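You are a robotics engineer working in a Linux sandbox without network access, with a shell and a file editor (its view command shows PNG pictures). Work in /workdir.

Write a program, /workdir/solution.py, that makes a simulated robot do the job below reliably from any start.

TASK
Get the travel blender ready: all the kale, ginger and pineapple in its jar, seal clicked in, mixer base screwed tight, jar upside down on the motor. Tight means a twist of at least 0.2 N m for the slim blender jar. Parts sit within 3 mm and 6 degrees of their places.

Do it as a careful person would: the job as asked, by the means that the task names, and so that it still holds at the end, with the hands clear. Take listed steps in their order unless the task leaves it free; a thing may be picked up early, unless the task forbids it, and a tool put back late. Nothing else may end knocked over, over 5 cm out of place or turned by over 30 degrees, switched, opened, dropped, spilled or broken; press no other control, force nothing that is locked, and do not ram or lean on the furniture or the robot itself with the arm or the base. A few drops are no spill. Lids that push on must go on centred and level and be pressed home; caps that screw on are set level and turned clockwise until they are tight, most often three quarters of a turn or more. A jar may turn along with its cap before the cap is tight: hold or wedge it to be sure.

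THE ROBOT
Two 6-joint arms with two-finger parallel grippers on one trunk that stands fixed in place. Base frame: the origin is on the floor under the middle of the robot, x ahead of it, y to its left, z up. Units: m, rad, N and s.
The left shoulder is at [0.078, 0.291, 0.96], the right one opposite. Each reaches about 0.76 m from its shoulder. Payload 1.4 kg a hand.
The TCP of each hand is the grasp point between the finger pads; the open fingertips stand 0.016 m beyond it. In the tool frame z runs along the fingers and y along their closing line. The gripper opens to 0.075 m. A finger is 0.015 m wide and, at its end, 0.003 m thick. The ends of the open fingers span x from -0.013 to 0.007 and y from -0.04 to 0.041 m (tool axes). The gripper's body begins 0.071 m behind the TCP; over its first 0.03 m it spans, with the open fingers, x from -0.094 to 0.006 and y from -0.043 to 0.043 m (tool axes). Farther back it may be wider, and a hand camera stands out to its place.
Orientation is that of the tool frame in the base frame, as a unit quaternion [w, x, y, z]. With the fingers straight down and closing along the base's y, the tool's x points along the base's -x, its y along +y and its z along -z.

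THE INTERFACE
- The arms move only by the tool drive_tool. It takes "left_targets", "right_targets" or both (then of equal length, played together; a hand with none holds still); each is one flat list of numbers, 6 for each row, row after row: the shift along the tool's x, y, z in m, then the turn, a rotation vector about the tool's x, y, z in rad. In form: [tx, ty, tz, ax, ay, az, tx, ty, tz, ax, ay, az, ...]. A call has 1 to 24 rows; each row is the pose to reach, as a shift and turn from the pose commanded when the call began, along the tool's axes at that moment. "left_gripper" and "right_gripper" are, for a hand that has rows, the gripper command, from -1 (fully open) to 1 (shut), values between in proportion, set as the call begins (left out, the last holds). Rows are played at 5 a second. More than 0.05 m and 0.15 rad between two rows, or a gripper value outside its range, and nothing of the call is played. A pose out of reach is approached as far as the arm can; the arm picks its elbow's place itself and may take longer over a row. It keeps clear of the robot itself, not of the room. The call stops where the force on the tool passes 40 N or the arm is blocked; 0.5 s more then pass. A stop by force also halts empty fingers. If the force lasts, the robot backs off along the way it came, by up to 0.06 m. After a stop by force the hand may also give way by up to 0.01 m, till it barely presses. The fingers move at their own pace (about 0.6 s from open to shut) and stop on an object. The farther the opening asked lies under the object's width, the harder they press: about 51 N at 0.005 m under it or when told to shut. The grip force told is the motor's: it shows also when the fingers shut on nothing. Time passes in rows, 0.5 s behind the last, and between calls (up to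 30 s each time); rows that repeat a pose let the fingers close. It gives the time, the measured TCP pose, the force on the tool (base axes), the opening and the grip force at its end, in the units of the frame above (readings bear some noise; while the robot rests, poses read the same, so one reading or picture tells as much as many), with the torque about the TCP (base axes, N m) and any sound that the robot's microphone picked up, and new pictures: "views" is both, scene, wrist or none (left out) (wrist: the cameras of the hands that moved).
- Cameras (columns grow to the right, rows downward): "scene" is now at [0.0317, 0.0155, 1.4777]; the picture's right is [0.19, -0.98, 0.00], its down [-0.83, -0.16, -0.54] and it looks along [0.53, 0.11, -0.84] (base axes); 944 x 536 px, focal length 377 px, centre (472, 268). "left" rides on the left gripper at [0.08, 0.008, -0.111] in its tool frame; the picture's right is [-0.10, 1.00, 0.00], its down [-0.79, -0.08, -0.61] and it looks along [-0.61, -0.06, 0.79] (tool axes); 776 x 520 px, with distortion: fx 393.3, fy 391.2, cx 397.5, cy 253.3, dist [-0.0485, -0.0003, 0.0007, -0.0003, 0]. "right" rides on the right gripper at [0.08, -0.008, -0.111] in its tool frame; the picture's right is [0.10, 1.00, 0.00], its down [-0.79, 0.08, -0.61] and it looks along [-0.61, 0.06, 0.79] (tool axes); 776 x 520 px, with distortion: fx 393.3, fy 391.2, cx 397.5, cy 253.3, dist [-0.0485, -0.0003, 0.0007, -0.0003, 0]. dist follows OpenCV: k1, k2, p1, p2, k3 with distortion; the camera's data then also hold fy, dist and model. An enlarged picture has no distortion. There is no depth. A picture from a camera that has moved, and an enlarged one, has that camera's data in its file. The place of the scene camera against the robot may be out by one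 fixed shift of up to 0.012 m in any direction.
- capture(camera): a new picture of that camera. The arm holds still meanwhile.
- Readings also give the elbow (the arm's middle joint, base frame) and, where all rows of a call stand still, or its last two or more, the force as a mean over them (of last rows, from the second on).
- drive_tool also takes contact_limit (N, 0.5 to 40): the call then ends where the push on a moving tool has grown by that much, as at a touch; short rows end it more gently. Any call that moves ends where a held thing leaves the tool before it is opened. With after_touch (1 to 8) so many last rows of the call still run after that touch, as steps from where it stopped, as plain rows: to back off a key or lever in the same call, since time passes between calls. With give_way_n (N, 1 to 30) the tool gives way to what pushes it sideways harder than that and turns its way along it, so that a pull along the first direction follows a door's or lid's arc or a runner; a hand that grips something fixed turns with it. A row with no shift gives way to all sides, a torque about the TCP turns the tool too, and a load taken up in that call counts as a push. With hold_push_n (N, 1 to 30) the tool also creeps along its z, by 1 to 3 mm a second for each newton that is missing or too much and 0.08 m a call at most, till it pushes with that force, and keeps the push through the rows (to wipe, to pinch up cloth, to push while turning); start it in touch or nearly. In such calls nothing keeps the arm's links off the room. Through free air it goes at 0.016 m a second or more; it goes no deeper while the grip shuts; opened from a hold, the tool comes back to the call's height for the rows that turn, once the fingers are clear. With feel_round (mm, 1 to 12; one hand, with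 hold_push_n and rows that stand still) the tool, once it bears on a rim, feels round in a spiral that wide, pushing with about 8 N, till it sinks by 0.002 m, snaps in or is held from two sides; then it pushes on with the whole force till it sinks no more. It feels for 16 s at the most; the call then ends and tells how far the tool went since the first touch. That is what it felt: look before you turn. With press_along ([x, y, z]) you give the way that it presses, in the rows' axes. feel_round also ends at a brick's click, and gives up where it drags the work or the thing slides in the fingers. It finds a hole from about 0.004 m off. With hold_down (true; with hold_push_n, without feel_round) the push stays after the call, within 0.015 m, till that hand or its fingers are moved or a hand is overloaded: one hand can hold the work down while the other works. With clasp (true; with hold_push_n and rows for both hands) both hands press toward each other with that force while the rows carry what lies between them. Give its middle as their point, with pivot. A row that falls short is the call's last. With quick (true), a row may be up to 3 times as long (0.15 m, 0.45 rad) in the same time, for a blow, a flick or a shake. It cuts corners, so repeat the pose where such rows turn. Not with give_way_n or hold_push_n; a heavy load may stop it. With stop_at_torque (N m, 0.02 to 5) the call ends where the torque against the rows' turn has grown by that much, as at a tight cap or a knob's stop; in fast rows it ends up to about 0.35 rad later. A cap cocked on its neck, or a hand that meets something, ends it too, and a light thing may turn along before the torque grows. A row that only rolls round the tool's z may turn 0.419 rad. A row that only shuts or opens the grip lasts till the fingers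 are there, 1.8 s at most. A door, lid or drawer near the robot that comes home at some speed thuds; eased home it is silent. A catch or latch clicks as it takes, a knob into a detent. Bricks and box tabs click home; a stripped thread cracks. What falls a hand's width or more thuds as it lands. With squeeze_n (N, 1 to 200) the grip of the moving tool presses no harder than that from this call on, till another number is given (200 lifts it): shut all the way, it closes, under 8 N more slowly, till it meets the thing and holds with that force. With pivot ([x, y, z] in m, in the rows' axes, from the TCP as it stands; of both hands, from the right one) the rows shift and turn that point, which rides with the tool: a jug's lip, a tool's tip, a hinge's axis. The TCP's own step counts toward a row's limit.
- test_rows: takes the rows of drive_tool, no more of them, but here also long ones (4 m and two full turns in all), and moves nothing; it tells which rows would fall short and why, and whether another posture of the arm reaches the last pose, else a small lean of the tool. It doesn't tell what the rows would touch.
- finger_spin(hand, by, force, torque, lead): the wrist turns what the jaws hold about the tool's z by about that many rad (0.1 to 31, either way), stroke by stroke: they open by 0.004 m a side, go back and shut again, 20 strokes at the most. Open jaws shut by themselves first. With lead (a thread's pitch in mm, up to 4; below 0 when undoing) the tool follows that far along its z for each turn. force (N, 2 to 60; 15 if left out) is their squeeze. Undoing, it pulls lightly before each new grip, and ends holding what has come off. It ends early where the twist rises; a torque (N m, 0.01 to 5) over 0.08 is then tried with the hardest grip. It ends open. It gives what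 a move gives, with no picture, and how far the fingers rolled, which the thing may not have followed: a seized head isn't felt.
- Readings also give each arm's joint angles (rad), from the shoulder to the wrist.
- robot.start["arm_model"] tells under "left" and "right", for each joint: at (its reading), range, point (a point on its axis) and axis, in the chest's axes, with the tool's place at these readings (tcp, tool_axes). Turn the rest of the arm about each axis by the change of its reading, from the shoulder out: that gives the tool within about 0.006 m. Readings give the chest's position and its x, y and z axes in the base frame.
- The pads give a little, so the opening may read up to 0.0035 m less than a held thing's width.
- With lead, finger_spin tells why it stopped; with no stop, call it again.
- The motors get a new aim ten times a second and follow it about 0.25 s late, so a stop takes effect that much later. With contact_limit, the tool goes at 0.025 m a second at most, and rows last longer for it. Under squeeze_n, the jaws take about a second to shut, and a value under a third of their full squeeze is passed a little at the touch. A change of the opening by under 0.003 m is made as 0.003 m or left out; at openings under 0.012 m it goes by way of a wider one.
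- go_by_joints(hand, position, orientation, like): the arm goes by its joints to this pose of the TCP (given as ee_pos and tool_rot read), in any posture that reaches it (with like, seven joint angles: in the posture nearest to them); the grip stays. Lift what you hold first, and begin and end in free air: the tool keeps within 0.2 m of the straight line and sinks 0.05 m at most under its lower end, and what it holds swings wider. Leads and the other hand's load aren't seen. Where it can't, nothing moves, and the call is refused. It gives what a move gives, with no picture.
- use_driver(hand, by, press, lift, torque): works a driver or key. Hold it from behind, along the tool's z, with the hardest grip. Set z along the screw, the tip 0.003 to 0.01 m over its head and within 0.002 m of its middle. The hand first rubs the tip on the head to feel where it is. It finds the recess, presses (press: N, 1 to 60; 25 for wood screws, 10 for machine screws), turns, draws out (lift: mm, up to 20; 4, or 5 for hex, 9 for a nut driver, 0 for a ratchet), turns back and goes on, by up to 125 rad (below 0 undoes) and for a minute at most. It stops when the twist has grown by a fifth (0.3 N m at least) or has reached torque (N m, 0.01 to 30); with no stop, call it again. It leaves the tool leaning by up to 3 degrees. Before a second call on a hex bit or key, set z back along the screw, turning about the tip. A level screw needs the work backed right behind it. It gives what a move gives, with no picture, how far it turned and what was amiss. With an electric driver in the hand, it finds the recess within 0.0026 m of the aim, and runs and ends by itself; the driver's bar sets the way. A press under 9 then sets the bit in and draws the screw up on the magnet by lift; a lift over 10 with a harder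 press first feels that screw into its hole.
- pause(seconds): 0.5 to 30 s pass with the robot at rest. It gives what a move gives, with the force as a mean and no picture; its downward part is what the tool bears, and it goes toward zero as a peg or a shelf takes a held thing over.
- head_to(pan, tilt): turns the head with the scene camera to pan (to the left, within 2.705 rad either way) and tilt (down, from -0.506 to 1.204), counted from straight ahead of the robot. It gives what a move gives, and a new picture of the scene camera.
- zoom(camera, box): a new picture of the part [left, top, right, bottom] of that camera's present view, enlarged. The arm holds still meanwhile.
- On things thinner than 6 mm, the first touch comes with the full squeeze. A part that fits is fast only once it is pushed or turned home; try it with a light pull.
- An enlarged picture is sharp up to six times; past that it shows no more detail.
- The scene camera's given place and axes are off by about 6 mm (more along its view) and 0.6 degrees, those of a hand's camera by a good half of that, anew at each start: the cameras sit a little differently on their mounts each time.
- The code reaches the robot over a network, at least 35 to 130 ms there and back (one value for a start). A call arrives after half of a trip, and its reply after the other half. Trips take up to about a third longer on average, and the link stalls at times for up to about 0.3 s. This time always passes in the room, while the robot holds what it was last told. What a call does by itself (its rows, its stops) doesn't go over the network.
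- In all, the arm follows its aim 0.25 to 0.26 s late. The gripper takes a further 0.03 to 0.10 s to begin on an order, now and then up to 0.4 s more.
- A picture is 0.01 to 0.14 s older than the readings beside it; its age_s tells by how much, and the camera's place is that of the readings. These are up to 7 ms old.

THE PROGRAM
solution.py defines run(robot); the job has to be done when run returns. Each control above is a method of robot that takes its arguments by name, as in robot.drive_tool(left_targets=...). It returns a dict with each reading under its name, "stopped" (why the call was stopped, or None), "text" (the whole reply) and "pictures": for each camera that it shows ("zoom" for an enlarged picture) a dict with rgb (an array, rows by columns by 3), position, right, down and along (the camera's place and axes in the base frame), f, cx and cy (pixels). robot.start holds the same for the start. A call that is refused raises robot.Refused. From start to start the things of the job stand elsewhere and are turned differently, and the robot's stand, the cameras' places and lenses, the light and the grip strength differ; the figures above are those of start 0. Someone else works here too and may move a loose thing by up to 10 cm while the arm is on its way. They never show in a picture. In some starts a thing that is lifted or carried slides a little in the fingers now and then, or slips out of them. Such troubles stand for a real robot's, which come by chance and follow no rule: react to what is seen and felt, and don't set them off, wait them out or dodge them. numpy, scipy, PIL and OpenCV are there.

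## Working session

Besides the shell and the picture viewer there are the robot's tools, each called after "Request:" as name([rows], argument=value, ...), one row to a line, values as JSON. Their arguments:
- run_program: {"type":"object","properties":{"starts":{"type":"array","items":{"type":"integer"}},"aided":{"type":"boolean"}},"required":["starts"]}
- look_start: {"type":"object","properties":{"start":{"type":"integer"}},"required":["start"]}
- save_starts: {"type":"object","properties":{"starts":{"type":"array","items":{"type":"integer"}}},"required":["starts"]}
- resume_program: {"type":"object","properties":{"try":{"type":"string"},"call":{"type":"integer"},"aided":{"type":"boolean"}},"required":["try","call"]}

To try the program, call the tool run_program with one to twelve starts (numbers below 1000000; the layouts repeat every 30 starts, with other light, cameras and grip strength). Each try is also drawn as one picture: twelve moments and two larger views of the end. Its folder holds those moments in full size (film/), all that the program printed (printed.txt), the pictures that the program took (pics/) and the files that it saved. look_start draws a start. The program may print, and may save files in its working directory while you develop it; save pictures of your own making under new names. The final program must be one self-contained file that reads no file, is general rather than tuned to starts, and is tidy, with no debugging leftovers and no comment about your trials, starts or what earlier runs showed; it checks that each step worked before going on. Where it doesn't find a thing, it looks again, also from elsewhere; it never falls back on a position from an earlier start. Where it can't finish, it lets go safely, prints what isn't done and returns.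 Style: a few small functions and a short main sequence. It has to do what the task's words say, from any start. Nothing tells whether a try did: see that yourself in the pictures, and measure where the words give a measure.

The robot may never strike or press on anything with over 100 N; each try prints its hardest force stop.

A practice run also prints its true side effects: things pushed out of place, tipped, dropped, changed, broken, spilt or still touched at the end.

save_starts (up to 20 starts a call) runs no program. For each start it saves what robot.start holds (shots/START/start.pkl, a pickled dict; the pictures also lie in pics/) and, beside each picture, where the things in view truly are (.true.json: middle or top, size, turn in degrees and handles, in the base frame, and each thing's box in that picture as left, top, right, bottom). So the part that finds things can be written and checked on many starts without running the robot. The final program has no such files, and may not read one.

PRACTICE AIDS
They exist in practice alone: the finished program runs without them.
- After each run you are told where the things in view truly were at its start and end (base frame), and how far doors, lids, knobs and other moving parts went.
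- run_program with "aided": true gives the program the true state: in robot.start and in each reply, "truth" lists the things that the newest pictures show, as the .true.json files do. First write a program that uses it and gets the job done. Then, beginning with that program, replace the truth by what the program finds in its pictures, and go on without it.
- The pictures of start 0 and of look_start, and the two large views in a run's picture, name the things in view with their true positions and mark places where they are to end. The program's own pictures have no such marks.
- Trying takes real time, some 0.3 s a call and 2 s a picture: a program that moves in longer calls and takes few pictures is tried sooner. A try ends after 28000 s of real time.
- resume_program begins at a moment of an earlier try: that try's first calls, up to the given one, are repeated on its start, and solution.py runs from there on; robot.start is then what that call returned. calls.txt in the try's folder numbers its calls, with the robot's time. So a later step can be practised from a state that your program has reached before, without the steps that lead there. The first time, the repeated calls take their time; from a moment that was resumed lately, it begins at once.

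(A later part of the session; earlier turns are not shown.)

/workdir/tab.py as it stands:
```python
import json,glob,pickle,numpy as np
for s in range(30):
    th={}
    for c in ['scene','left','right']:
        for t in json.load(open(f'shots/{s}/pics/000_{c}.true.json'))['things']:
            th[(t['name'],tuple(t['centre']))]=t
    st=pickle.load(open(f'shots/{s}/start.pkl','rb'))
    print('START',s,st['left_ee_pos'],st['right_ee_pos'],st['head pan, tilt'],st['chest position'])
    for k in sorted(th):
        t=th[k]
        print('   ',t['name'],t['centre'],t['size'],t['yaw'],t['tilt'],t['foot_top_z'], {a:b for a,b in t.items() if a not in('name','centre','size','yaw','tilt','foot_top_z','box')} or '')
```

```bash
cd /workdir; sed -i "s/t\['size'\]/t.get('size')/; s/t\['yaw'\]/t.get('yaw')/; s/t\['tilt'\]/t.get('tilt')/; s/t\['foot_top_z'\]/t.get('foot_top_z')/; s/tuple(t\['centre'\])/tuple(t.get('centre',[0]))/; s/,t\['centre'\],/,t.get('centre'),/" tab.py; python3 tab.py > tab.txt; grep START tab.txt; for n in "seal ring" "slim blender" "mixer base" "motor" "leaflet" "None"; do grep "$n" tab.txt; done; cut -d[ -f1 tab.txt | grep -v START| sort | uniq -c
```

```text
START 0 [0.2919, 0.1628, 0.9929] [0.3134, -0.1146, 0.993] [0.195, 1.0] [-0.0001, -0.0002, 0.9598]
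START 1 [0.3075, 0.1292, 0.9929] [0.3068, -0.1298, 0.9934] [0.253, 1.03] [0.0, -0.0001, 0.9601]
START 2 [0.29, 0.1665, 0.9929] [0.2616, -0.08, 0.9927] [0.663, 0.953] [-0.0002, -0.0, 0.9599]
START 3 [0.2631, 0.342, 0.9929] [0.3121, -0.3619, 0.9916] [0.522, 1.089] [0.0001, -0.0, 0.96]
START 4 [0.3353, 0.2095, 0.9928] [0.3092, -0.1265, 0.9931] [0.304, 1.047] [0.0, 0.0, 0.96]
START 5 [0.2935, 0.1583, 0.9929] [0.2806, -0.4315, 0.9911] [0.571, 0.951] [-0.0001, -0.0, 0.9599]
START 6 [0.3064, 0.1319, 0.9929] [0.2983, -0.1504, 0.9927] [-0.056, 1.035] [-0.0001, -0.0002, 0.9599]
START 7 [0.297, 0.1498, 0.9933] [0.2595, -0.085, 1.0263] [0.157, 1.019] [0.0, -0.0001, 0.9601]
START 8 [0.2888, 0.27, 0.9928] [0.2692, -0.0514, 0.9927] [0.25, 0.913] [0.0, -0.0001, 0.9601]
START 9 [0.3154, 0.2901, 1.0135] [0.2704, -0.0273, 0.9934] [0.634, 0.834] [-0.0002, -0.0002, 0.9599]
START 10 [0.3035, 0.1386, 0.9929] [0.2642, -0.0713, 0.9927] [0.48, 1.117] [0.0002, 0.0001, 0.9599]
START 11 [0.269, 0.0502, 0.9925] [0.2766, -0.1863, 1.0164] [0.126, 1.011] [0.0001, 0.0001, 0.96]
START 12 [0.3343, 0.2099, 0.9929] [0.2839, -0.4285, 0.9906] [0.066, 1.005] [0.0001, -0.0001, 0.96]
START 13 [0.2724, -0.0179, 0.993] [0.2858, -0.3573, 0.9925] [-0.347, 0.995] [0.0, -0.0002, 0.9602]
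START 14 [0.2825, 0.1793, 1.0208] [0.266, -0.0655, 0.9928] [0.361, 0.99] [0.0001, -0.0001, 0.9598]
START 15 [0.2893, 0.1659, 0.9927] [0.269, -0.0474, 0.9931] [0.049, 1.054] [-0.0, -0.0, 0.9601]
START 16 [0.2965, 0.1527, 0.9929] [0.2624, -0.4558, 0.9919] [0.469, 0.951] [0.0002, 0.0, 0.9601]
START 17 [0.3263, 0.2218, 0.9928] [0.2652, -0.0646, 0.9927] [0.293, 1.028] [-0.0001, -0.0001, 0.9599]
START 18 [0.2734, -0.0102, 0.9928] [0.3208, -0.3868, 0.9928] [-0.607, 1.009] [-0.0001, -0.0, 0.96]
START 19 [0.3009, 0.1449, 0.993] [0.2661, -0.4512, 0.9899] [0.372, 0.848] [-0.0, -0.0, 0.9602]
START 20 [0.2663, 0.0588, 0.9929] [0.2391, -0.4804, 1.032] [0.4, 0.876] [-0.0001, 0.0, 0.9599]
START 21 [0.3081, 0.1284, 0.9927] [0.3062, -0.1314, 0.9929] [0.581, 1.025] [-0.0001, -0.0002, 0.96]
START 22 [0.2825, 0.4298, 0.9913] [0.3236, -0.2274, 1.0181] [-0.079, 1.051] [-0.0001, -0.0, 0.9601]
START 23 [0.3026, 0.1401, 1.0179] [0.3053, -0.145, 1.0269] [0.059, 1.028] [-0.0001, -0.0, 0.9599]
START 24 [0.307, 0.1302, 0.9929] [0.2708, -0.4461, 0.9917] [-0.075, 1.098] [0.0001, -0.0001, 0.9599]
START 25 [0.323, 0.227, 0.9927] [0.2923, -0.4142, 0.9924] [0.599, 1.072] [0.0001, 0.0001, 0.9599]
START 26 [0.3136, 0.2404, 0.9927] [0.2935, -0.4084, 0.9918] [0.508, 0.935] [0.0001, 0.0002, 0.9598]
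START 27 [0.333, 0.2115, 0.9929] [0.2616, -0.0815, 0.9927] [0.126, 1.011] [0.0001, -0.0001, 0.9599]
START 28 [0.2945, 0.1561, 0.993] [0.3097, -0.1254, 0.9931] [0.178, 1.002] [0.0, 0.0001, 0.9599]
START 29 [0.2413, 0.1277, 1.0333] [0.31, -0.1235, 0.9931] [0.209, 1.073] [-0.0, 0.0001, 0.9601]
    seal ring [0.714, -0.105, 0.757] [0.054, 0.052, 0.004] -28.0 0 [0.755, 0.759] 
    seal ring [0.735, -0.055, 0.757] [0.054, 0.052, 0.004] -45.0 0 [0.755, 0.759] 
    seal ring [0.532, -0.086, 0.757] [0.054, 0.052, 0.004] -38.0 0 [0.755, 0.759] 
    seal ring [0.679, -0.023, 0.757] [0.054, 0.052, 0.004] -45.0 0 [0.755, 0.759] 
    seal ring [0.728, -0.184, 0.757] [0.054, 0.052, 0.004] -44.0 0 [0.755, 0.759] 
    seal ring [0.569, -0.161, 0.757] [0.054, 0.052, 0.004] -24.0 0 [0.755, 0.759] 
    seal ring [0.58, -0.211, 0.757] [0.054, 0.052, 0.004] -16.0 0 [0.755, 0.759] 
    seal ring [0.72, -0.119, 0.757] [0.054, 0.052, 0.004] -32.0 0 [0.755, 0.759] 
    seal ring [0.689, -0.046, 0.757] [0.054, 0.052, 0.004] -12.0 0 [0.755, 0.759] 
    seal ring [0.649, -0.08, 0.757] [0.054, 0.052, 0.004] -76.0 0 [0.755, 0.759] 
    seal ring [0.634, -0.062, 0.757] [0.054, 0.052, 0.004] -31.0 0 [0.755, 0.759] 
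    seal ring [0.592, -0.291, 0.757] [0.054, 0.052, 0.004] -61.0 0 [0.755, 0.759] 
    seal ring [0.647, -0.087, 0.757] [0.054, 0.052, 0.004] -56.0 0 [0.755, 0.759] 
    seal ring [0.504, -0.539, 0.757] [0.054, 0.052, 0.004] -65.0 0 [0.755, 0.759] 
    seal ring [0.676, 0.003, 0.757] [0.054, 0.052, 0.004] -47.0 0 [0.755, 0.759] 
    seal ring [0.619, -0.097, 0.757] [0.054, 0.052, 0.004] -83.0 0 [0.755, 0.759] 
    seal ring [0.641, -0.064, 0.757] [0.054, 0.052, 0.004] -61.0 0 [0.755, 0.759] 
    seal ring [0.652, -0.155, 0.757] [0.054, 0.052, 0.004] -18.0 0 [0.755, 0.759] 
    seal ring [0.67, -0.234, 0.757] [0.054, 0.052, 0.004] -28.0 0 [0.755, 0.759] 
    seal ring [0.581, -0.222, 0.757] [0.054, 0.052, 0.004] -54.0 0 [0.755, 0.759] 
    seal ring [0.73, -0.124, 0.757] [0.054, 0.052, 0.004] -20.0 0 [0.755, 0.759] 
    seal ring [0.441, -0.398, 0.757] [0.054, 0.052, 0.004] -56.0 0 [0.755, 0.759] 
    seal ring [0.565, 0.045, 0.757] [0.054, 0.052, 0.004] -61.0 0 [0.755, 0.759] 
    seal ring [0.545, -0.184, 0.757] [0.054, 0.052, 0.004] -58.0 0 [0.755, 0.759] 
    seal ring [0.675, -0.069, 0.757] [0.054, 0.052, 0.004] -77.0 0 [0.755, 0.759] 
    seal ring [0.64, -0.069, 0.757] [0.054, 0.052, 0.004] -46.0 0 [0.755, 0.759] 
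    seal ring [0.602, -0.177, 0.757] [0.054, 0.052, 0.004] -62.0 0 [0.755, 0.759] 
    seal ring [0.567, -0.136, 0.757] [0.054, 0.052, 0.004] -56.0 0 [0.755, 0.759] 
    seal ring [0.622, -0.186, 0.757] [0.054, 0.052, 0.004] -49.0 0 [0.755, 0.759] 
    slim blender jar [0.678, 0.04, 0.817] [0.06, 0.06, 0.155] 115.0 180 [0.74, 0.895] 
    slim blender jar [0.609, 0.024, 0.817] [0.06, 0.06, 0.155] 110.0 180 [0.74, 0.895] 
    slim blender jar [0.597, 0.055, 0.817] [0.06, 0.06, 0.155] 122.0 180 [0.74, 0.895] 
    slim blender jar [0.577, 0.061, 0.817] [0.06, 0.06, 0.155] 148.0 180 [0.74, 0.895] 
    slim blender jar [0.637, -0.017, 0.817] [0.06, 0.06, 0.155] 163.0 180 [0.74, 0.895] 
    slim blender jar [0.65, -0.015, 0.817] [0.06, 0.06, 0.155] 130.0 180 [0.74, 0.895] 
    slim blender jar [0.588, 0.008, 0.817] [0.06, 0.06, 0.155] 141.0 180 [0.74, 0.895] 
    slim blender jar [0.637, 0.018, 0.817] [0.06, 0.06, 0.155] 164.0 180 [0.74, 0.895] 
    slim blender jar [0.614, 0.207, 0.817] [0.06, 0.06, 0.155] 135.0 180 [0.74, 0.895] 
    slim blender jar [0.649, 0.138, 0.817] [0.06, 0.06, 0.155] 153.0 180 [0.74, 0.895] 
    slim blender jar [0.53, 0.047, 0.817] [0.06, 0.06, 0.155] 141.0 180 [0.74, 0.895] 
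    slim blender jar [0.726, -0.049, 0.817] [0.06, 0.06, 0.155] 114.0 180 [0.74, 0.895] 
    slim blender jar [0.679, 0.013, 0.817] [0.06, 0.06, 0.155] 141.0 180 [0.74, 0.895] 
    slim blender jar [0.569, -0.406, 0.817] [0.06, 0.06, 0.155] 104.0 180 [0.74, 0.895] 
    slim blender jar [0.684, 0.135, 0.817] [0.06, 0.06, 0.155] 140.0 180 [0.74, 0.895] 
    slim blender jar [0.646, 0.089, 0.817] [0.06, 0.06, 0.155] 154.0 180 [0.74, 0.895] 
    slim blender jar [0.545, -0.004, 0.817] [0.06, 0.06, 0.155] 138.0 180 [0.74, 0.895] 
    slim blender jar [0.655, 0.005, 0.817] [0.06, 0.06, 0.155] 145.0 180 [0.74, 0.895] 
    slim blender jar [0.371, -0.532, 0.817] [0.06, 0.06, 0.155] 82.0 180 [0.74, 0.895] 
    slim blender jar [0.712, -0.068, 0.817] [0.06, 0.06, 0.155] 155.0 180 [0.74, 0.895] 
    slim blender jar [0.663, -0.048, 0.817] [0.06, 0.06, 0.155] 157.0 180 [0.74, 0.895] 
    slim blender jar [0.657, -0.007, 0.817] [0.06, 0.06, 0.155] 105.0 180 [0.74, 0.895] 
    slim blender jar [0.52, -0.229, 0.817] [0.06, 0.06, 0.155] 65.0 180 [0.74, 0.895] 
    slim blender jar [0.656, 0.124, 0.817] [0.06, 0.06, 0.155] 158.0 180 [0.74, 0.895] 
    slim blender jar [0.569, -0.064, 0.817] [0.06, 0.06, 0.155] 145.0 180 [0.74, 0.895] 
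    slim blender jar [0.61, 0.058, 0.817] [0.06, 0.06, 0.155] 139.0 180 [0.74, 0.895] 
    slim blender jar [0.575, 0.047, 0.817] [0.06, 0.06, 0.155] 114.0 180 [0.74, 0.895] 
    slim blender jar [0.68, 0.052, 0.817] [0.06, 0.06, 0.155] 114.0 180 [0.74, 0.895] 
    slim blender jar [0.631, 0.02, 0.817] [0.06, 0.06, 0.155] 138.0 180 [0.74, 0.895] 
    slim blender jar [0.646, -0.024, 0.817] [0.06, 0.06, 0.155] 102.0 180 [0.74, 0.895] 
    small mixer base [0.503, -0.086, 0.758] [0.06, 0.06, 0.036] 124.0 0 [0.74, 0.776] 
    small mixer base [0.476, -0.107, 0.758] [0.06, 0.06, 0.036] -106.0 0 [0.74, 0.776] 
    small mixer base [0.399, 0.115, 0.758] [0.06, 0.06, 0.036] 58.0 0 [0.74, 0.776] 
    small mixer base [0.49, 0.01, 0.758] [0.06, 0.06, 0.036] 35.0 0 [0.74, 0.776] 
    small mixer base [0.538, -0.158, 0.758] [0.06, 0.06, 0.036] 85.0 0 [0.74, 0.776] 
    small mixer base [0.55, -0.031, 0.758] [0.06, 0.06, 0.036] -137.0 0 [0.74, 0.776] 
    small mixer base [0.309, -0.044, 0.758] [0.06, 0.06, 0.036] 104.0 0 [0.74, 0.776] 
    small mixer base [0.314, 0.059, 0.758] [0.06, 0.06, 0.036] -159.0 0 [0.74, 0.776] 
    small mixer base [0.496, 0.317, 0.758] [0.06, 0.06, 0.036] 173.0 0 [0.74, 0.776] 
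    small mixer base [0.513, 0.042, 0.758] [0.06, 0.06, 0.036] -9.0 0 [0.74, 0.776] 
    small mixer base [0.434, -0.05, 0.758] [0.06, 0.06, 0.036] 125.0 0 [0.74, 0.776] 
    small mixer base [0.569, -0.154, 0.758] [0.06, 0.06, 0.036] -177.0 0 [0.74, 0.776] 
    small mixer base [0.505, -0.16, 0.758] [0.06, 0.06, 0.036] -91.0 0 [0.74, 0.776] 
    small mixer base [0.336, -0.385, 0.758] [0.06, 0.06, 0.036] -93.0 0 [0.74, 0.776] 
    small mixer base [0.477, -0.05, 0.758] [0.06, 0.06, 0.036] 128.0 0 [0.74, 0.776] 
    small mixer base [0.504, 0.02, 0.758] [0.06, 0.06, 0.036] -63.0 0 [0.74, 0.776] 
    small mixer base [0.535, -0.218, 0.758] [0.06, 0.06, 0.036] 58.0 0 [0.74, 0.776] 
    small mixer base [0.409, -0.065, 0.758] [0.06, 0.06, 0.036] -115.0 0 [0.74, 0.776] 
    small mixer base [0.553, -0.58, 0.758] [0.06, 0.06, 0.036] -56.0 0 [0.74, 0.776] 
    small mixer base [0.513, -0.102, 0.758] [0.06, 0.06, 0.036] 22.0 0 [0.74, 0.776] 
    small mixer base [0.703, -0.267, 0.758] [0.06, 0.06, 0.036] 24.0 0 [0.74, 0.776] 
    small mixer base [0.495, -0.145, 0.758] [0.06, 0.06, 0.036] -73.0 0 [0.74, 0.776] 
    small mixer base [0.371, -0.23, 0.758] [0.06, 0.06, 0.036] 64.0 0 [0.74, 0.776] 
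    small mixer base [0.474, -0.094, 0.758] [0.06, 0.06, 0.036] -157.0 0 [0.74, 0.776] 
    small mixer base [0.262, 0.022, 0.758] [0.06, 0.06, 0.036] 51.0 0 [0.74, 0.776] 
    small mixer base [0.466, -0.006, 0.758] [0.06, 0.06, 0.036] 136.0 0 [0.74, 0.776] 
    small mixer base [0.692, 0.146, 0.758] [0.06, 0.06, 0.036] 64.0 0 [0.74, 0.776] 
    small mixer base [0.364, 0.007, 0.758] [0.06, 0.06, 0.036] 2.0 0 [0.74, 0.776] 
    small mixer base [0.515, -0.227, 0.758] [0.06, 0.06, 0.036] -98.0 0 [0.74, 0.776] 
    small mixer base [0.206, 0.079, 0.758] [0.06, 0.06, 0.036] -164.0 0 [0.74, 0.776] 
    travel blender motor [0.548, 0.138, 0.791] [0.096, 0.096, 0.102] -45.0 0 [0.74, 0.842] 
    travel blender motor [0.548, 0.138, 0.791] [0.096, 0.096, 0.102] -45.0 0 [0.74, 0.842] 
    travel blender motor [0.513, 0.173, 0.791] [0.096, 0.096, 0.102] -45.0 0 [0.74, 0.842] 
    travel blender motor [0.548, 0.209, 0.791] [0.096, 0.096, 0.102] -45.0 0 [0.74, 0.842] 
    travel blender motor [0.548, 0.067, 0.791] [0.096, 0.096, 0.102] -45.0 0 [0.74, 0.842] 
    travel blender motor [0.548, 0.138, 0.791] [0.096, 0.096, 0.102] -45.0 0 [0.74, 0.842] 
    travel blender motor [0.513, 0.103, 0.791] [0.096, 0.096, 0.102] -45.0 0 [0.74, 0.842] 
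    travel blender motor [0.548, 0.138, 0.791] [0.096, 0.096, 0.102] -45.0 0 [0.74, 0.842] 
    travel blender motor [0.513, 0.173, 0.791] [0.096, 0.096, 0.102] -45.0 0 [0.74, 0.842] 
    travel blender motor [0.548, 0.209, 0.791] [0.096, 0.096, 0.102] -45.0 0 [0.74, 0.842] 
    travel blender motor [0.477, 0.138, 0.791] [0.096, 0.096, 0.102] -45.0 0 [0.74, 0.842] 
    travel blender motor [0.583, 0.032, 0.791] [0.096, 0.096, 0.102] -45.0 0 [0.74, 0.842] 
    travel blender motor [0.548, 0.067, 0.791] [0.096, 0.096, 0.102] -45.0 0 [0.74, 0.842] 
    travel blender motor [0.535, -0.24, 0.791] [0.096, 0.096, 0.102] -90.0 0 [0.74, 0.842] 
    travel blender motor [0.548, 0.209, 0.791] [0.096, 0.096, 0.102] -45.0 0 [0.74, 0.842] 
    travel blender motor [0.513, 0.173, 0.791] [0.096, 0.096, 0.102] -45.0 0 [0.74, 0.842] 
    travel blender motor [0.513, 0.103, 0.791] [0.096, 0.096, 0.102] -45.0 0 [0.74, 0.842] 
    travel blender motor [0.548, 0.138, 0.791] [0.096, 0.096, 0.102] -45.0 0 [0.74, 0.842] 
    travel blender motor [0.435, -0.39, 0.791] [0.096, 0.096, 0.102] -90.0 0 [0.74, 0.842] 
    travel blender motor [0.619, 0.067, 0.791] [0.096, 0.096, 0.102] -45.0 0 [0.74, 0.842] 
    travel blender motor [0.548, 0.067, 0.791] [0.096, 0.096, 0.102] -45.0 0 [0.74, 0.842] 
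    travel blender motor [0.548, 0.067, 0.791] [0.096, 0.096, 0.102] -45.0 0 [0.74, 0.842] 
    travel blender motor [0.513, 0.173, 0.791] [0.096, 0.096, 0.102] -45.0 0 [0.74, 0.842] 
    travel blender motor [0.513, 0.103, 0.791] [0.096, 0.096, 0.102] -45.0 0 [0.74, 0.842] 
    travel blender motor [0.548, 0.138, 0.791] [0.096, 0.096, 0.102] -45.0 0 [0.74, 0.842] 
    travel blender motor [0.513, 0.173, 0.791] [0.096, 0.096, 0.102] -45.0 0 [0.74, 0.842] 
    travel blender motor [0.548, 0.138, 0.791] [0.096, 0.096, 0.102] -45.0 0 [0.74, 0.842] 
    travel blender motor [0.513, 0.103, 0.791] [0.096, 0.096, 0.102] -45.0 0 [0.74, 0.842] 
    travel blender motor [0.513, 0.103, 0.791] [0.096, 0.096, 0.102] -45.0 0 [0.74, 0.842] 
    leaflet [0.629, 0.382, 0.873] [0.42, 0.193, 0.265] -47.0 0 [0.74, 1.005] 
    leaflet [0.725, 0.201, 0.873] [0.42, 0.193, 0.265] -46.0 0 [0.74, 1.005] 
    leaflet [0.658, 0.355, 0.873] [0.42, 0.193, 0.265] -60.0 0 [0.74, 1.005] 
    leaflet [0.684, 0.361, 0.873] [0.42, 0.193, 0.265] -44.0 0 [0.74, 1.005] 
    leaflet [0.692, 0.335, 0.873] [0.42, 0.193, 0.265] -43.0 0 [0.74, 1.005] 
    leaflet [0.625, 0.339, 0.873] [0.42, 0.193, 0.265] -27.0 0 [0.74, 1.005] 
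    leaflet [0.619, 0.391, 0.873] [0.42, 0.193, 0.265] -51.0 0 [0.74, 1.005] 
    leaflet [0.676, 0.221, 0.873] [0.42, 0.193, 0.265] -51.0 0 [0.74, 1.005] 
    leaflet [0.669, 0.322, 0.873] [0.42, 0.193, 0.265] -54.0 0 [0.74, 1.005] 
    leaflet [0.712, 0.369, 0.873] [0.42, 0.193, 0.265] -47.0 0 [0.74, 1.005] 
    leaflet [0.713, 0.309, 0.873] [0.42, 0.193, 0.265] -57.0 0 [0.74, 1.005] 
    leaflet [0.627, 0.315, 0.873] [0.42, 0.193, 0.265] -50.0 0 [0.74, 1.005] 
    green mailer back wall [0.03, 0.624, 0.741] None None None None {'moves': 'turns', 'axis': [0.71, -0.71, 0.0], 'pivot': [0.013, 0.607, 0.741], 'now': -0.0, 'shut_open': [90.0, 0.0]}
    green mailer right outer wall [0.056, 0.49, 0.741] None None None None {'moves': 'turns', 'axis': [-0.71, -0.71, 0.0], 'pivot': [0.038, 0.507, 0.741], 'now': 0.0, 'shut_open': [90.0, 0.0]}
    green mailer right back ear [0.07, 0.512, 0.741] None None None None {'handles': [[0.08, 0.496, 0.741]], 'moves': 'turns', 'axis': [-0.71, -0.71, 0.0], 'pivot': [0.055, 0.529, 0.741], 'now': 0.0, 'shut_open': [90.0, 0.0]}
    green mailer right back ear [0.105, 0.547, 0.741] None None None None {'handles': [[0.115, 0.532, 0.741]], 'moves': 'turns', 'axis': [-0.71, -0.71, 0.0], 'pivot': [0.091, 0.565, 0.741], 'now': 0.0, 'shut_open': [90.0, 0.0]}
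    green mailer right outer wall [0.056, 0.49, 0.741] None None None None {'moves': 'turns', 'axis': [-0.71, -0.71, 0.0], 'pivot': [0.038, 0.507, 0.741], 'now': 0.0, 'shut_open': [90.0, 0.0]}
    green mailer right front ear [0.311, 0.313, 0.741] None None None None {'handles': [[0.315, 0.295, 0.741]], 'moves': 'turns', 'axis': [-1.0, 0.0, 0.0], 'pivot': [0.309, 0.335, 0.741], 'now': -0.0, 'shut_open': [90.0, 0.0]}
    green mailer right inner wall [0.386, 0.253, 0.741] None None None None {'handles': [[0.386, 0.238, 0.741]], 'moves': 'turns', 'axis': [-1.0, 0.0, 0.0], 'pivot': [0.386, 0.277, 0.741], 'now': 0.0, 'shut_open': [90.0, 0.0]}
    green mailer right wall top [0.386, 0.28, 0.741] None None None None {'moves': 'turns', 'axis': [-1.0, 0.0, 0.0], 'pivot': [0.386, 0.284, 0.741], 'now': 0.0, 'shut_open': [90.0, 0.0]}
    green mailer right back ear [0.361, 0.163, 0.741] None None None None {'handles': [[0.357, 0.145, 0.741]], 'moves': 'turns', 'axis': [-1.0, 0.0, 0.0], 'pivot': [0.363, 0.185, 0.741], 'now': 0.0, 'shut_open': [90.0, 0.0]}
    green mailer right front ear [0.211, 0.163, 0.741] None None None None {'handles': [[0.215, 0.145, 0.741]], 'moves': 'turns', 'axis': [-1.0, 0.0, 0.0], 'pivot': [0.209, 0.185, 0.741], 'now': -0.0, 'shut_open': [90.0, 0.0]}
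    green mailer right inner wall [0.286, 0.103, 0.741] None None None None {'handles': [[0.286, 0.088, 0.741]], 'moves': 'turns', 'axis': [-1.0, 0.0, 0.0], 'pivot': [0.286, 0.127, 0.741], 'now': 0.0, 'shut_open': [90.0, 0.0]}
    green mailer right outer wall [0.286, 0.157, 0.741] None None None None {'moves': 'turns', 'axis': [-1.0, 0.0, 0.0], 'pivot': [0.286, 0.182, 0.741], 'now': 0.0, 'shut_open': [90.0, 0.0]}
    green mailer right wall top [0.286, 0.13, 0.741] None None None None {'moves': 'turns', 'axis': [-1.0, 0.0, 0.0], 'pivot': [0.286, 0.134, 0.741], 'now': 0.0, 'shut_open': [90.0, 0.0]}
    green mailer right back ear [0.176, 0.406, 0.741] None None None None {'handles': [[0.186, 0.39, 0.741]], 'moves': 'turns', 'axis': [-0.71, -0.71, 0.0], 'pivot': [0.161, 0.423, 0.741], 'now': 0.0, 'shut_open': [90.0, 0.0]}
    green mailer right inner wall [0.165, 0.311, 0.741] None None None None {'handles': [[0.176, 0.3, 0.741]], 'moves': 'turns', 'axis': [-0.71, -0.71, 0.0], 'pivot': [0.148, 0.327, 0.741], 'now': 0.0, 'shut_open': [90.0, 0.0]}
    green mailer right lid wing [0.221, 0.47, 0.741] None None None None {'handles': [[0.239, 0.468, 0.741]], 'moves': 'turns', 'axis': [-0.71, -0.71, 0.0], 'pivot': [0.207, 0.48, 0.741], 'now': 0.0, 'shut_open': [90.0, 0.0]}
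    green mailer front wall [0.26, 0.57, 0.741] None None None None {'moves': 'turns', 'axis': [0.0, 1.0, 0.0], 'pivot': [0.284, 0.57, 0.741], 'now': 0.0, 'shut_open': [90.0, 0.0]}
    green mailer right back ear [0.411, 0.463, 0.741] None None None None {'handles': [[0.407, 0.445, 0.741]], 'moves': 'turns', 'axis': [-1.0, 0.0, 0.0], 'pivot': [0.413, 0.485, 0.741], 'now': 0.0, 'shut_open': [90.0, 0.0]}
    green mailer right front ear [0.261, 0.463, 0.741] None None None None {'handles': [[0.265, 0.445, 0.741]], 'moves': 'turns', 'axis': [-1.0, 0.0, 0.0], 'pivot': [0.259, 0.485, 0.741], 'now': -0.0, 'shut_open': [90.0, 0.0]}
    green mailer right inner wall [0.336, 0.403, 0.741] None None None None {'handles': [[0.336, 0.388, 0.741]], 'moves': 'turns', 'axis': [-1.0, 0.0, 0.0], 'pivot': [0.336, 0.427, 0.741], 'now': 0.0, 'shut_open': [90.0, 0.0]}
    green mailer right outer wall [0.336, 0.457, 0.741] None None None None {'moves': 'turns', 'axis': [-1.0, 0.0, 0.0], 'pivot': [0.336, 0.482, 0.741], 'now': 0.0, 'shut_open': [90.0, 0.0]}
    green mailer right wall top [0.336, 0.43, 0.741] None None None None {'moves': 'turns', 'axis': [-1.0, 0.0, 0.0], 'pivot': [0.336, 0.434, 0.741], 'now': 0.0, 'shut_open': [90.0, 0.0]}
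    green mailer right back ear [0.07, 0.512, 0.741] None None None None {'handles': [[0.08, 0.496, 0.741]], 'moves': 'turns', 'axis': [-0.71, -0.71, 0.0], 'pivot': [0.055, 0.529, 0.741], 'now': 0.0, 'shut_open': [90.0, 0.0]}
     10     drying rest 
     30     ginger nub 
     25     ginger shot pack 
      1     green mailer 
      1     green mailer back wall 
      1     green mailer front wall 
      6     green mailer right back ear 
      3     green mailer right front ear 
      4     green mailer right inner wall 
      1     green mailer right lid wing 
      4     green mailer right outer wall 
      3     green mailer right wall top 
     89     kale wad 
     12     leaflet 
     89     pineapple cube 
     29     seal ring 
     30     slim blender jar 
     29     small chopping board 
     30     small mixer base 
     29     travel blender motor 
```

```bash
cd /workdir; grep -E "kale|pineapple|ginger nub" tab.txt | awk -F'[][]' '{print $2}' | tr -d , > food.txt; python3 -c "
import numpy as np
a=np.loadtxt('food.txt'); print(a.min(0),a.max(0)); print(np.unique(a[:,2],return_counts=True))
import cv2
for k in range(5):
    ims=[cv2.resize(cv2.imread(f'shots/{s}/pics/000_scene.png'),None,fx=0.85,fy=0.85,interpolation=cv2.INTER_AREA) for s in range(6*k,6*k+6)]
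    cv2.imwrite(f'pics/m{k}.png',np.vstack([np.hstack(ims[i:i+2]) for i in (0,2,4)]))
"; grep "drying\|board" tab.txt
```

```text
[ 0.195 -0.443  0.751] [0.691 0.443 0.764]
(array([0.751, 0.752, 0.764]), array([ 30, 157,  21]))
    small chopping board [0.339, 0.219, 0.746] [0.23, 0.15, 0.012] -45.0 0 [0.74, 0.752] 
    small chopping board [0.339, 0.219, 0.746] [0.23, 0.15, 0.012] -45.0 0 [0.74, 0.752] 
    drying rest [0.532, -0.086, 0.747] [0.08, 0.072, 0.015] -38.0 0 [0.74, 0.755] 
    small chopping board [0.304, 0.255, 0.746] [0.23, 0.15, 0.012] -45.0 0 [0.74, 0.752] 
    small chopping board [0.341, 0.274, 0.746] [0.23, 0.15, 0.012] -47.0 0 [0.74, 0.752] 
    small chopping board [0.339, 0.148, 0.746] [0.23, 0.15, 0.012] -45.0 0 [0.74, 0.752] 
    small chopping board [0.348, 0.212, 0.746] [0.23, 0.15, 0.012] -47.0 0 [0.74, 0.752] 
    drying rest [0.58, -0.211, 0.747] [0.08, 0.072, 0.015] -16.0 0 [0.74, 0.755] 
    small chopping board [0.304, 0.184, 0.746] [0.23, 0.15, 0.012] -45.0 0 [0.74, 0.752] 
    small chopping board [0.339, 0.219, 0.746] [0.23, 0.15, 0.012] -45.0 0 [0.74, 0.752] 
    small chopping board [0.313, 0.241, 0.746] [0.23, 0.15, 0.012] -48.0 0 [0.74, 0.752] 
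    small chopping board [0.333, 0.293, 0.746] [0.23, 0.15, 0.012] -50.0 0 [0.74, 0.752] 
    drying rest [0.634, -0.062, 0.747] [0.08, 0.072, 0.015] -31.0 0 [0.74, 0.755] 
    small chopping board [0.269, 0.219, 0.746] [0.23, 0.15, 0.012] -45.0 0 [0.74, 0.752] 
    drying rest [0.592, -0.291, 0.747] [0.08, 0.072, 0.015] -61.0 0 [0.74, 0.755] 
    small chopping board [0.331, 0.115, 0.746] [0.23, 0.15, 0.012] -38.0 0 [0.74, 0.752] 
    small chopping board [0.339, 0.148, 0.746] [0.23, 0.15, 0.012] -45.0 0 [0.74, 0.752] 
    drying rest [0.504, -0.539, 0.747] [0.08, 0.072, 0.015] -65.0 0 [0.74, 0.755] 
    small chopping board [0.445, -0.035, 0.746] [0.23, 0.15, 0.012] -90.0 0 [0.74, 0.752] 
    small chopping board [0.329, 0.274, 0.746] [0.23, 0.15, 0.012] -45.0 0 [0.74, 0.752] 
    drying rest [0.619, -0.097, 0.747] [0.08, 0.072, 0.015] -83.0 0 [0.74, 0.755] 
    small chopping board [0.297, 0.25, 0.746] [0.23, 0.15, 0.012] -48.0 0 [0.74, 0.752] 
    small chopping board [0.304, 0.184, 0.746] [0.23, 0.15, 0.012] -45.0 0 [0.74, 0.752] 
    small chopping board [0.326, 0.26, 0.746] [0.23, 0.15, 0.012] -44.0 0 [0.74, 0.752] 
    small chopping board [0.332, -0.144, 0.746] [0.23, 0.15, 0.012] -85.0 0 [0.74, 0.752] 
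    small chopping board [0.41, 0.148, 0.746] [0.23, 0.15, 0.012] -45.0 0 [0.74, 0.752] 
    small chopping board [0.311, 0.179, 0.746] [0.23, 0.15, 0.012] -44.0 0 [0.74, 0.752] 
    small chopping board [0.339, 0.148, 0.746] [0.23, 0.15, 0.012] -45.0 0 [0.74, 0.752] 
    drying rest [0.565, 0.045, 0.747] [0.08, 0.072, 0.015] -61.0 0 [0.74, 0.755] 
    small chopping board [0.304, 0.255, 0.746] [0.23, 0.15, 0.012] -45.0 0 [0.74, 0.752] 
    small chopping board [0.307, 0.16, 0.746] [0.23, 0.15, 0.012] -45.0 0 [0.74, 0.752] 
    small chopping board [0.339, 0.219, 0.746] [0.23, 0.15, 0.012] -45.0 0 [0.74, 0.752] 
    small chopping board [0.304, 0.255, 0.746] [0.23, 0.15, 0.012] -45.0 0 [0.74, 0.752] 
    drying rest [0.602, -0.177, 0.747] [0.08, 0.072, 0.015] -62.0 0 [0.74, 0.755] 
    small chopping board [0.339, 0.219, 0.746] [0.23, 0.15, 0.012] -45.0 0 [0.74, 0.752] 
    drying rest [0.567, -0.136, 0.747] [0.08, 0.072, 0.015] -56.0 0 [0.74, 0.755] 
    small chopping board [0.319, 0.192, 0.746] [0.23, 0.15, 0.012] -39.0 0 [0.74, 0.752] 
    drying rest [0.622, -0.186, 0.747] [0.08, 0.072, 0.015] -49.0 0 [0.74, 0.755] 
    small chopping board [0.304, 0.184, 0.746] [0.23, 0.15, 0.012] -45.0 0 [0.74, 0.752] 
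```

View /workdir/pics/m2.png

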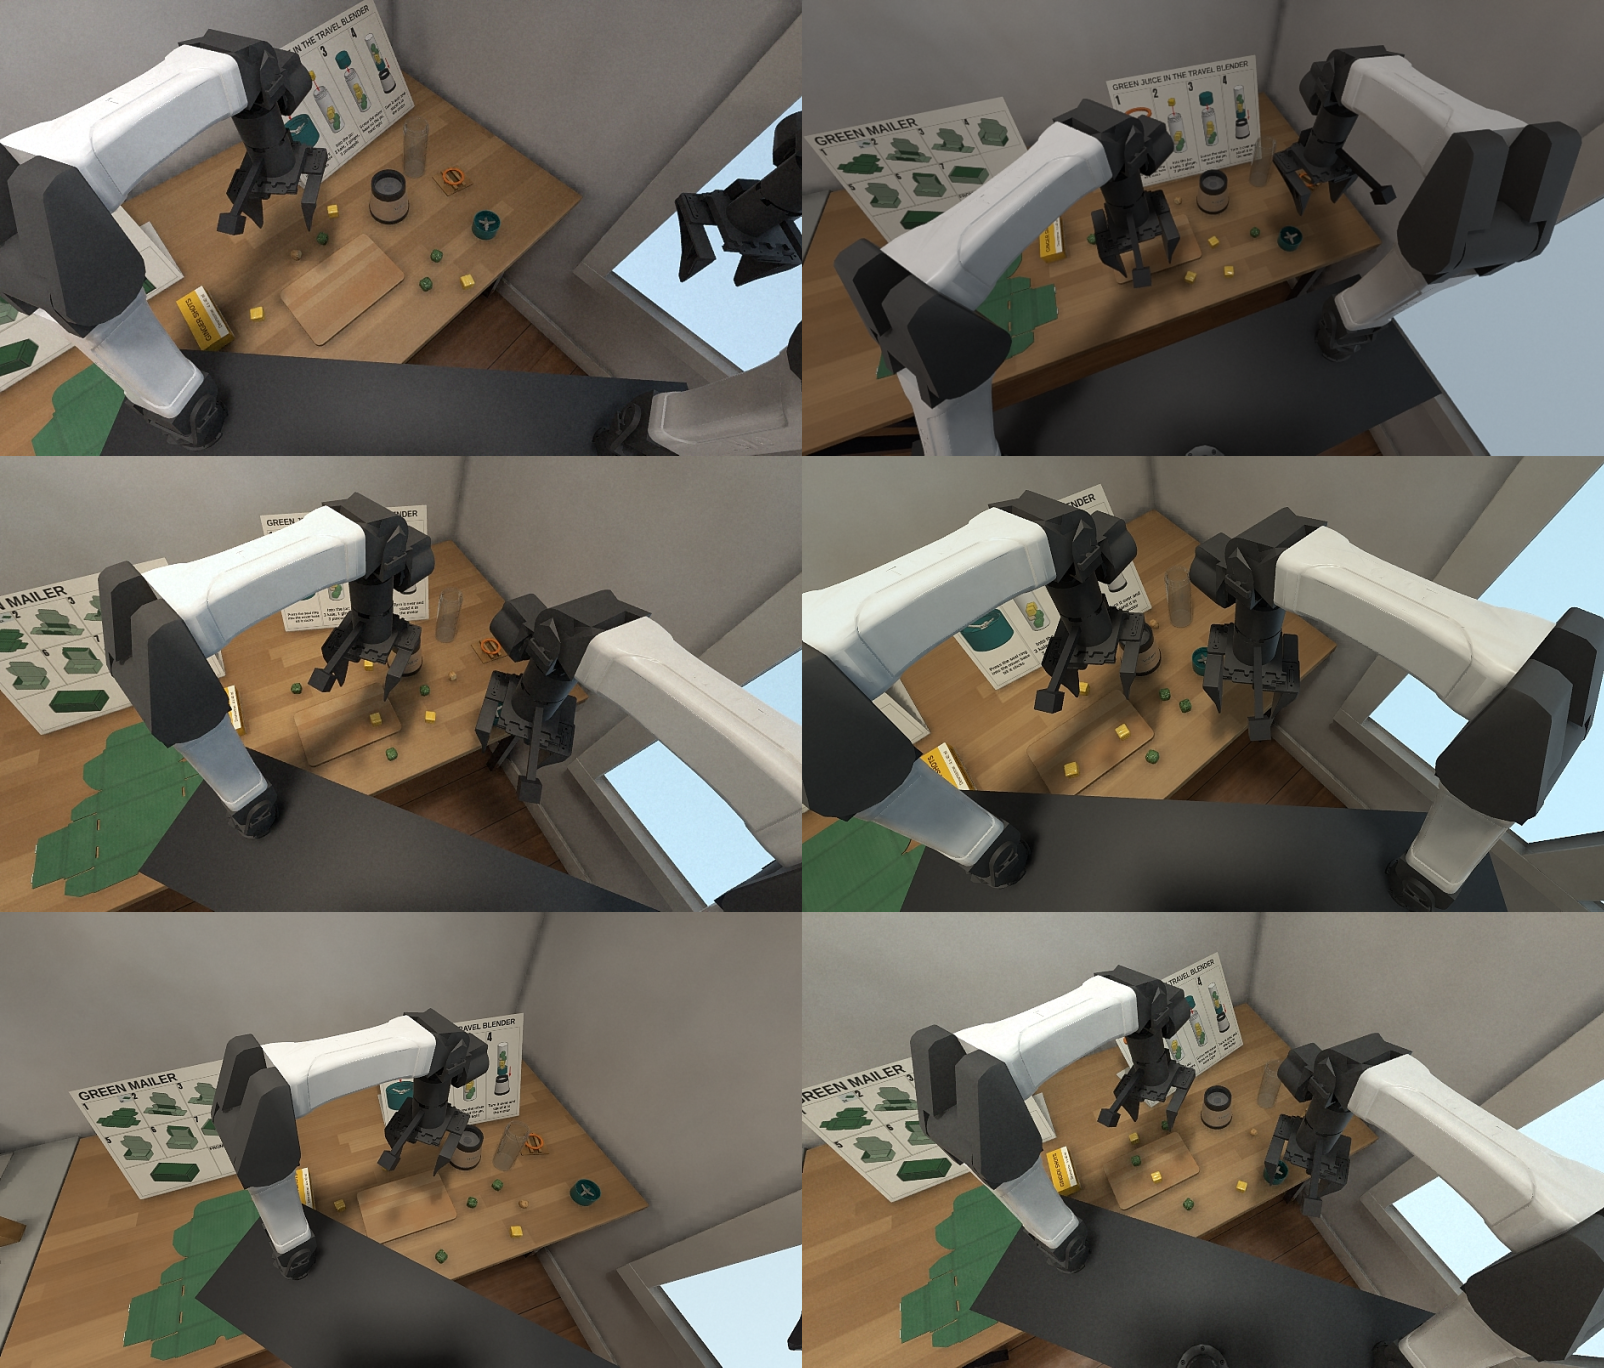

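View /workdir/pics/m3.png

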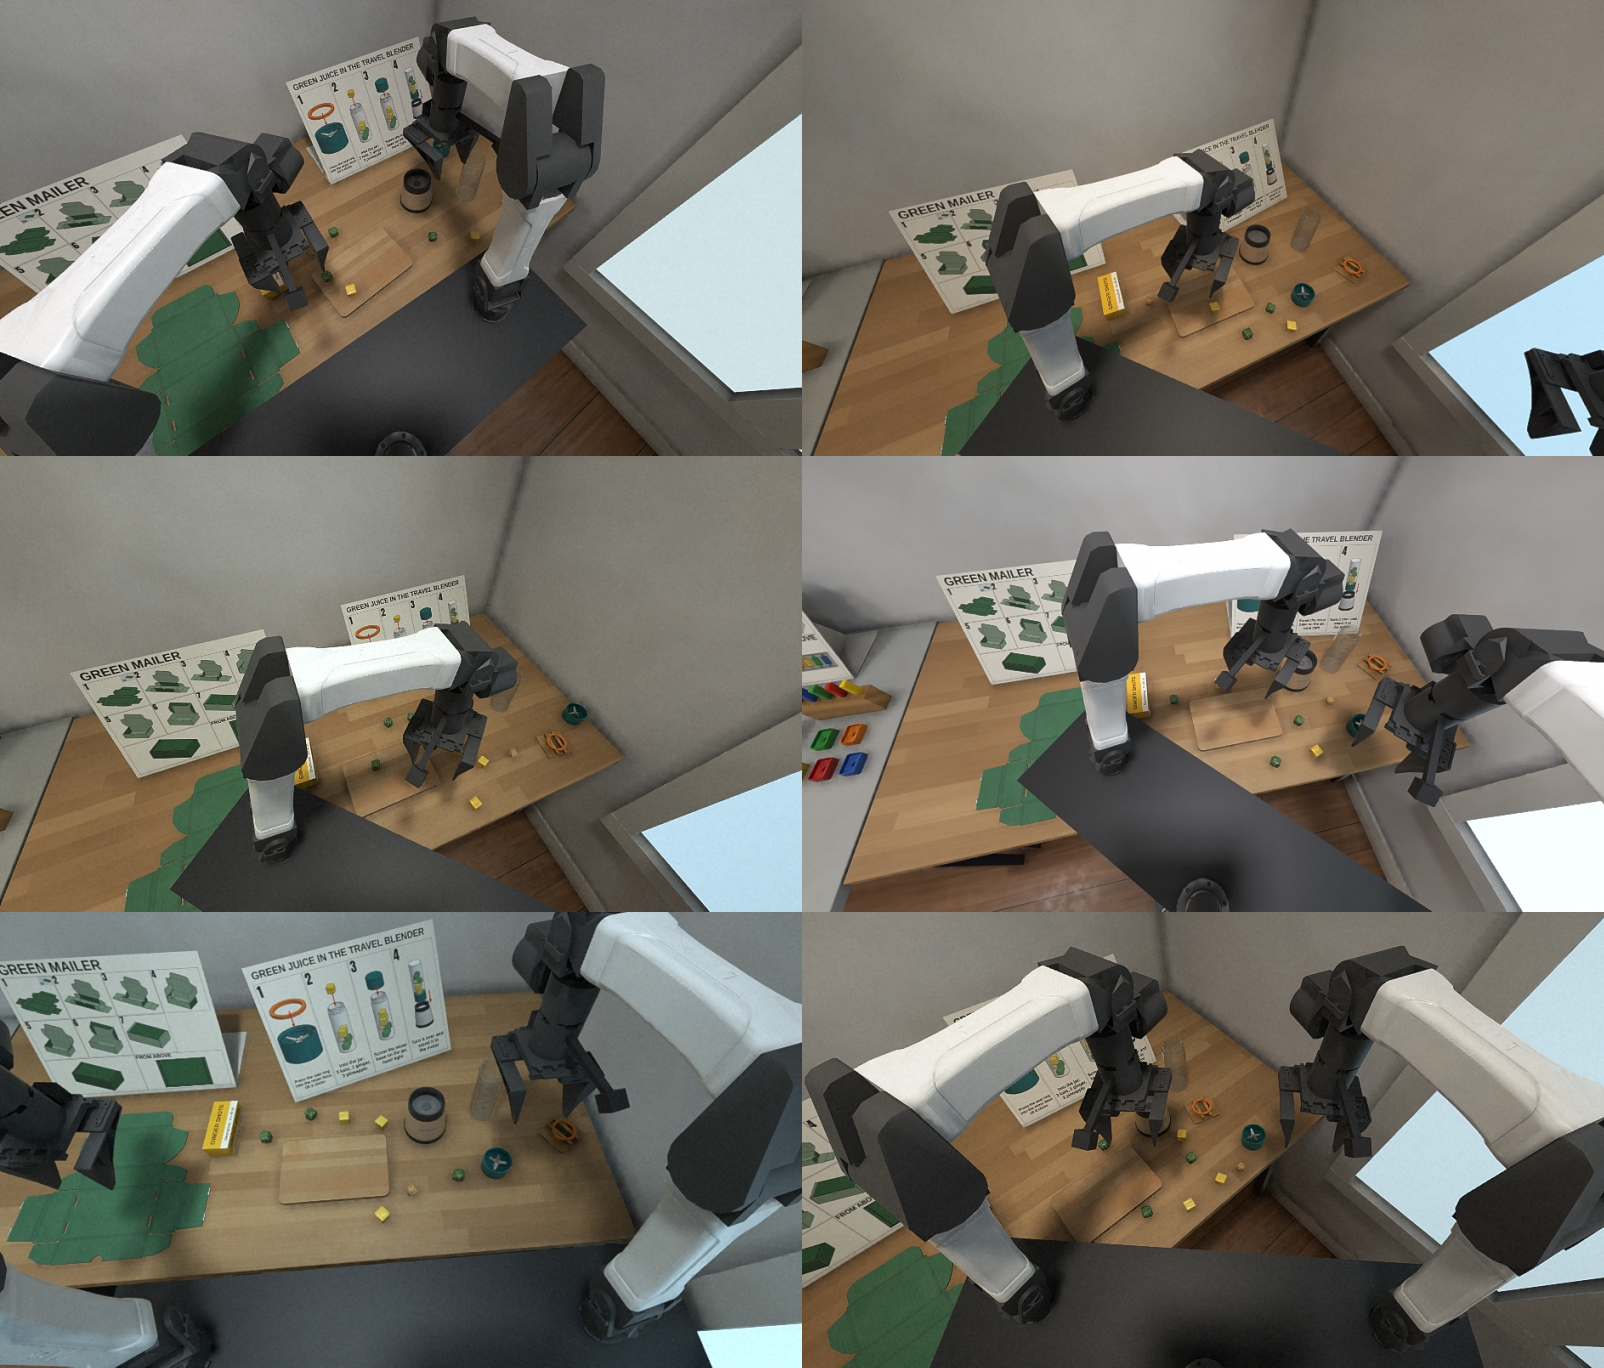

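```bash
cd /workdir; cat > solution.py <<'E'
import numpy as np
def run(robot):
    tr={t['name']:t for t in robot.start['truth']}
    print(robot.start['truth'])
    robot.zoom(camera='scene',box=[270,0,560,230])
    for n in ['seal ring','small mixer base','slim blender jar','travel blender motor']:
        b=tr[n]['box']; cx=(b[0]+b[2])/2; cy=(b[1]+b[3])/2
        h=50 if 'jar' in n or 'motor' in n else 40
        r=robot.zoom(camera='scene',box=[int(cx-h*1.5),int(cy-h),int(cx+h*1.5),int(cy+h)])
        print(r['text']); print({k:(v if k!='rgb' else v.shape) for k,v in r['pictures']['zoom'].items()}); print(r.keys())
E
```

```text
(no output)
```

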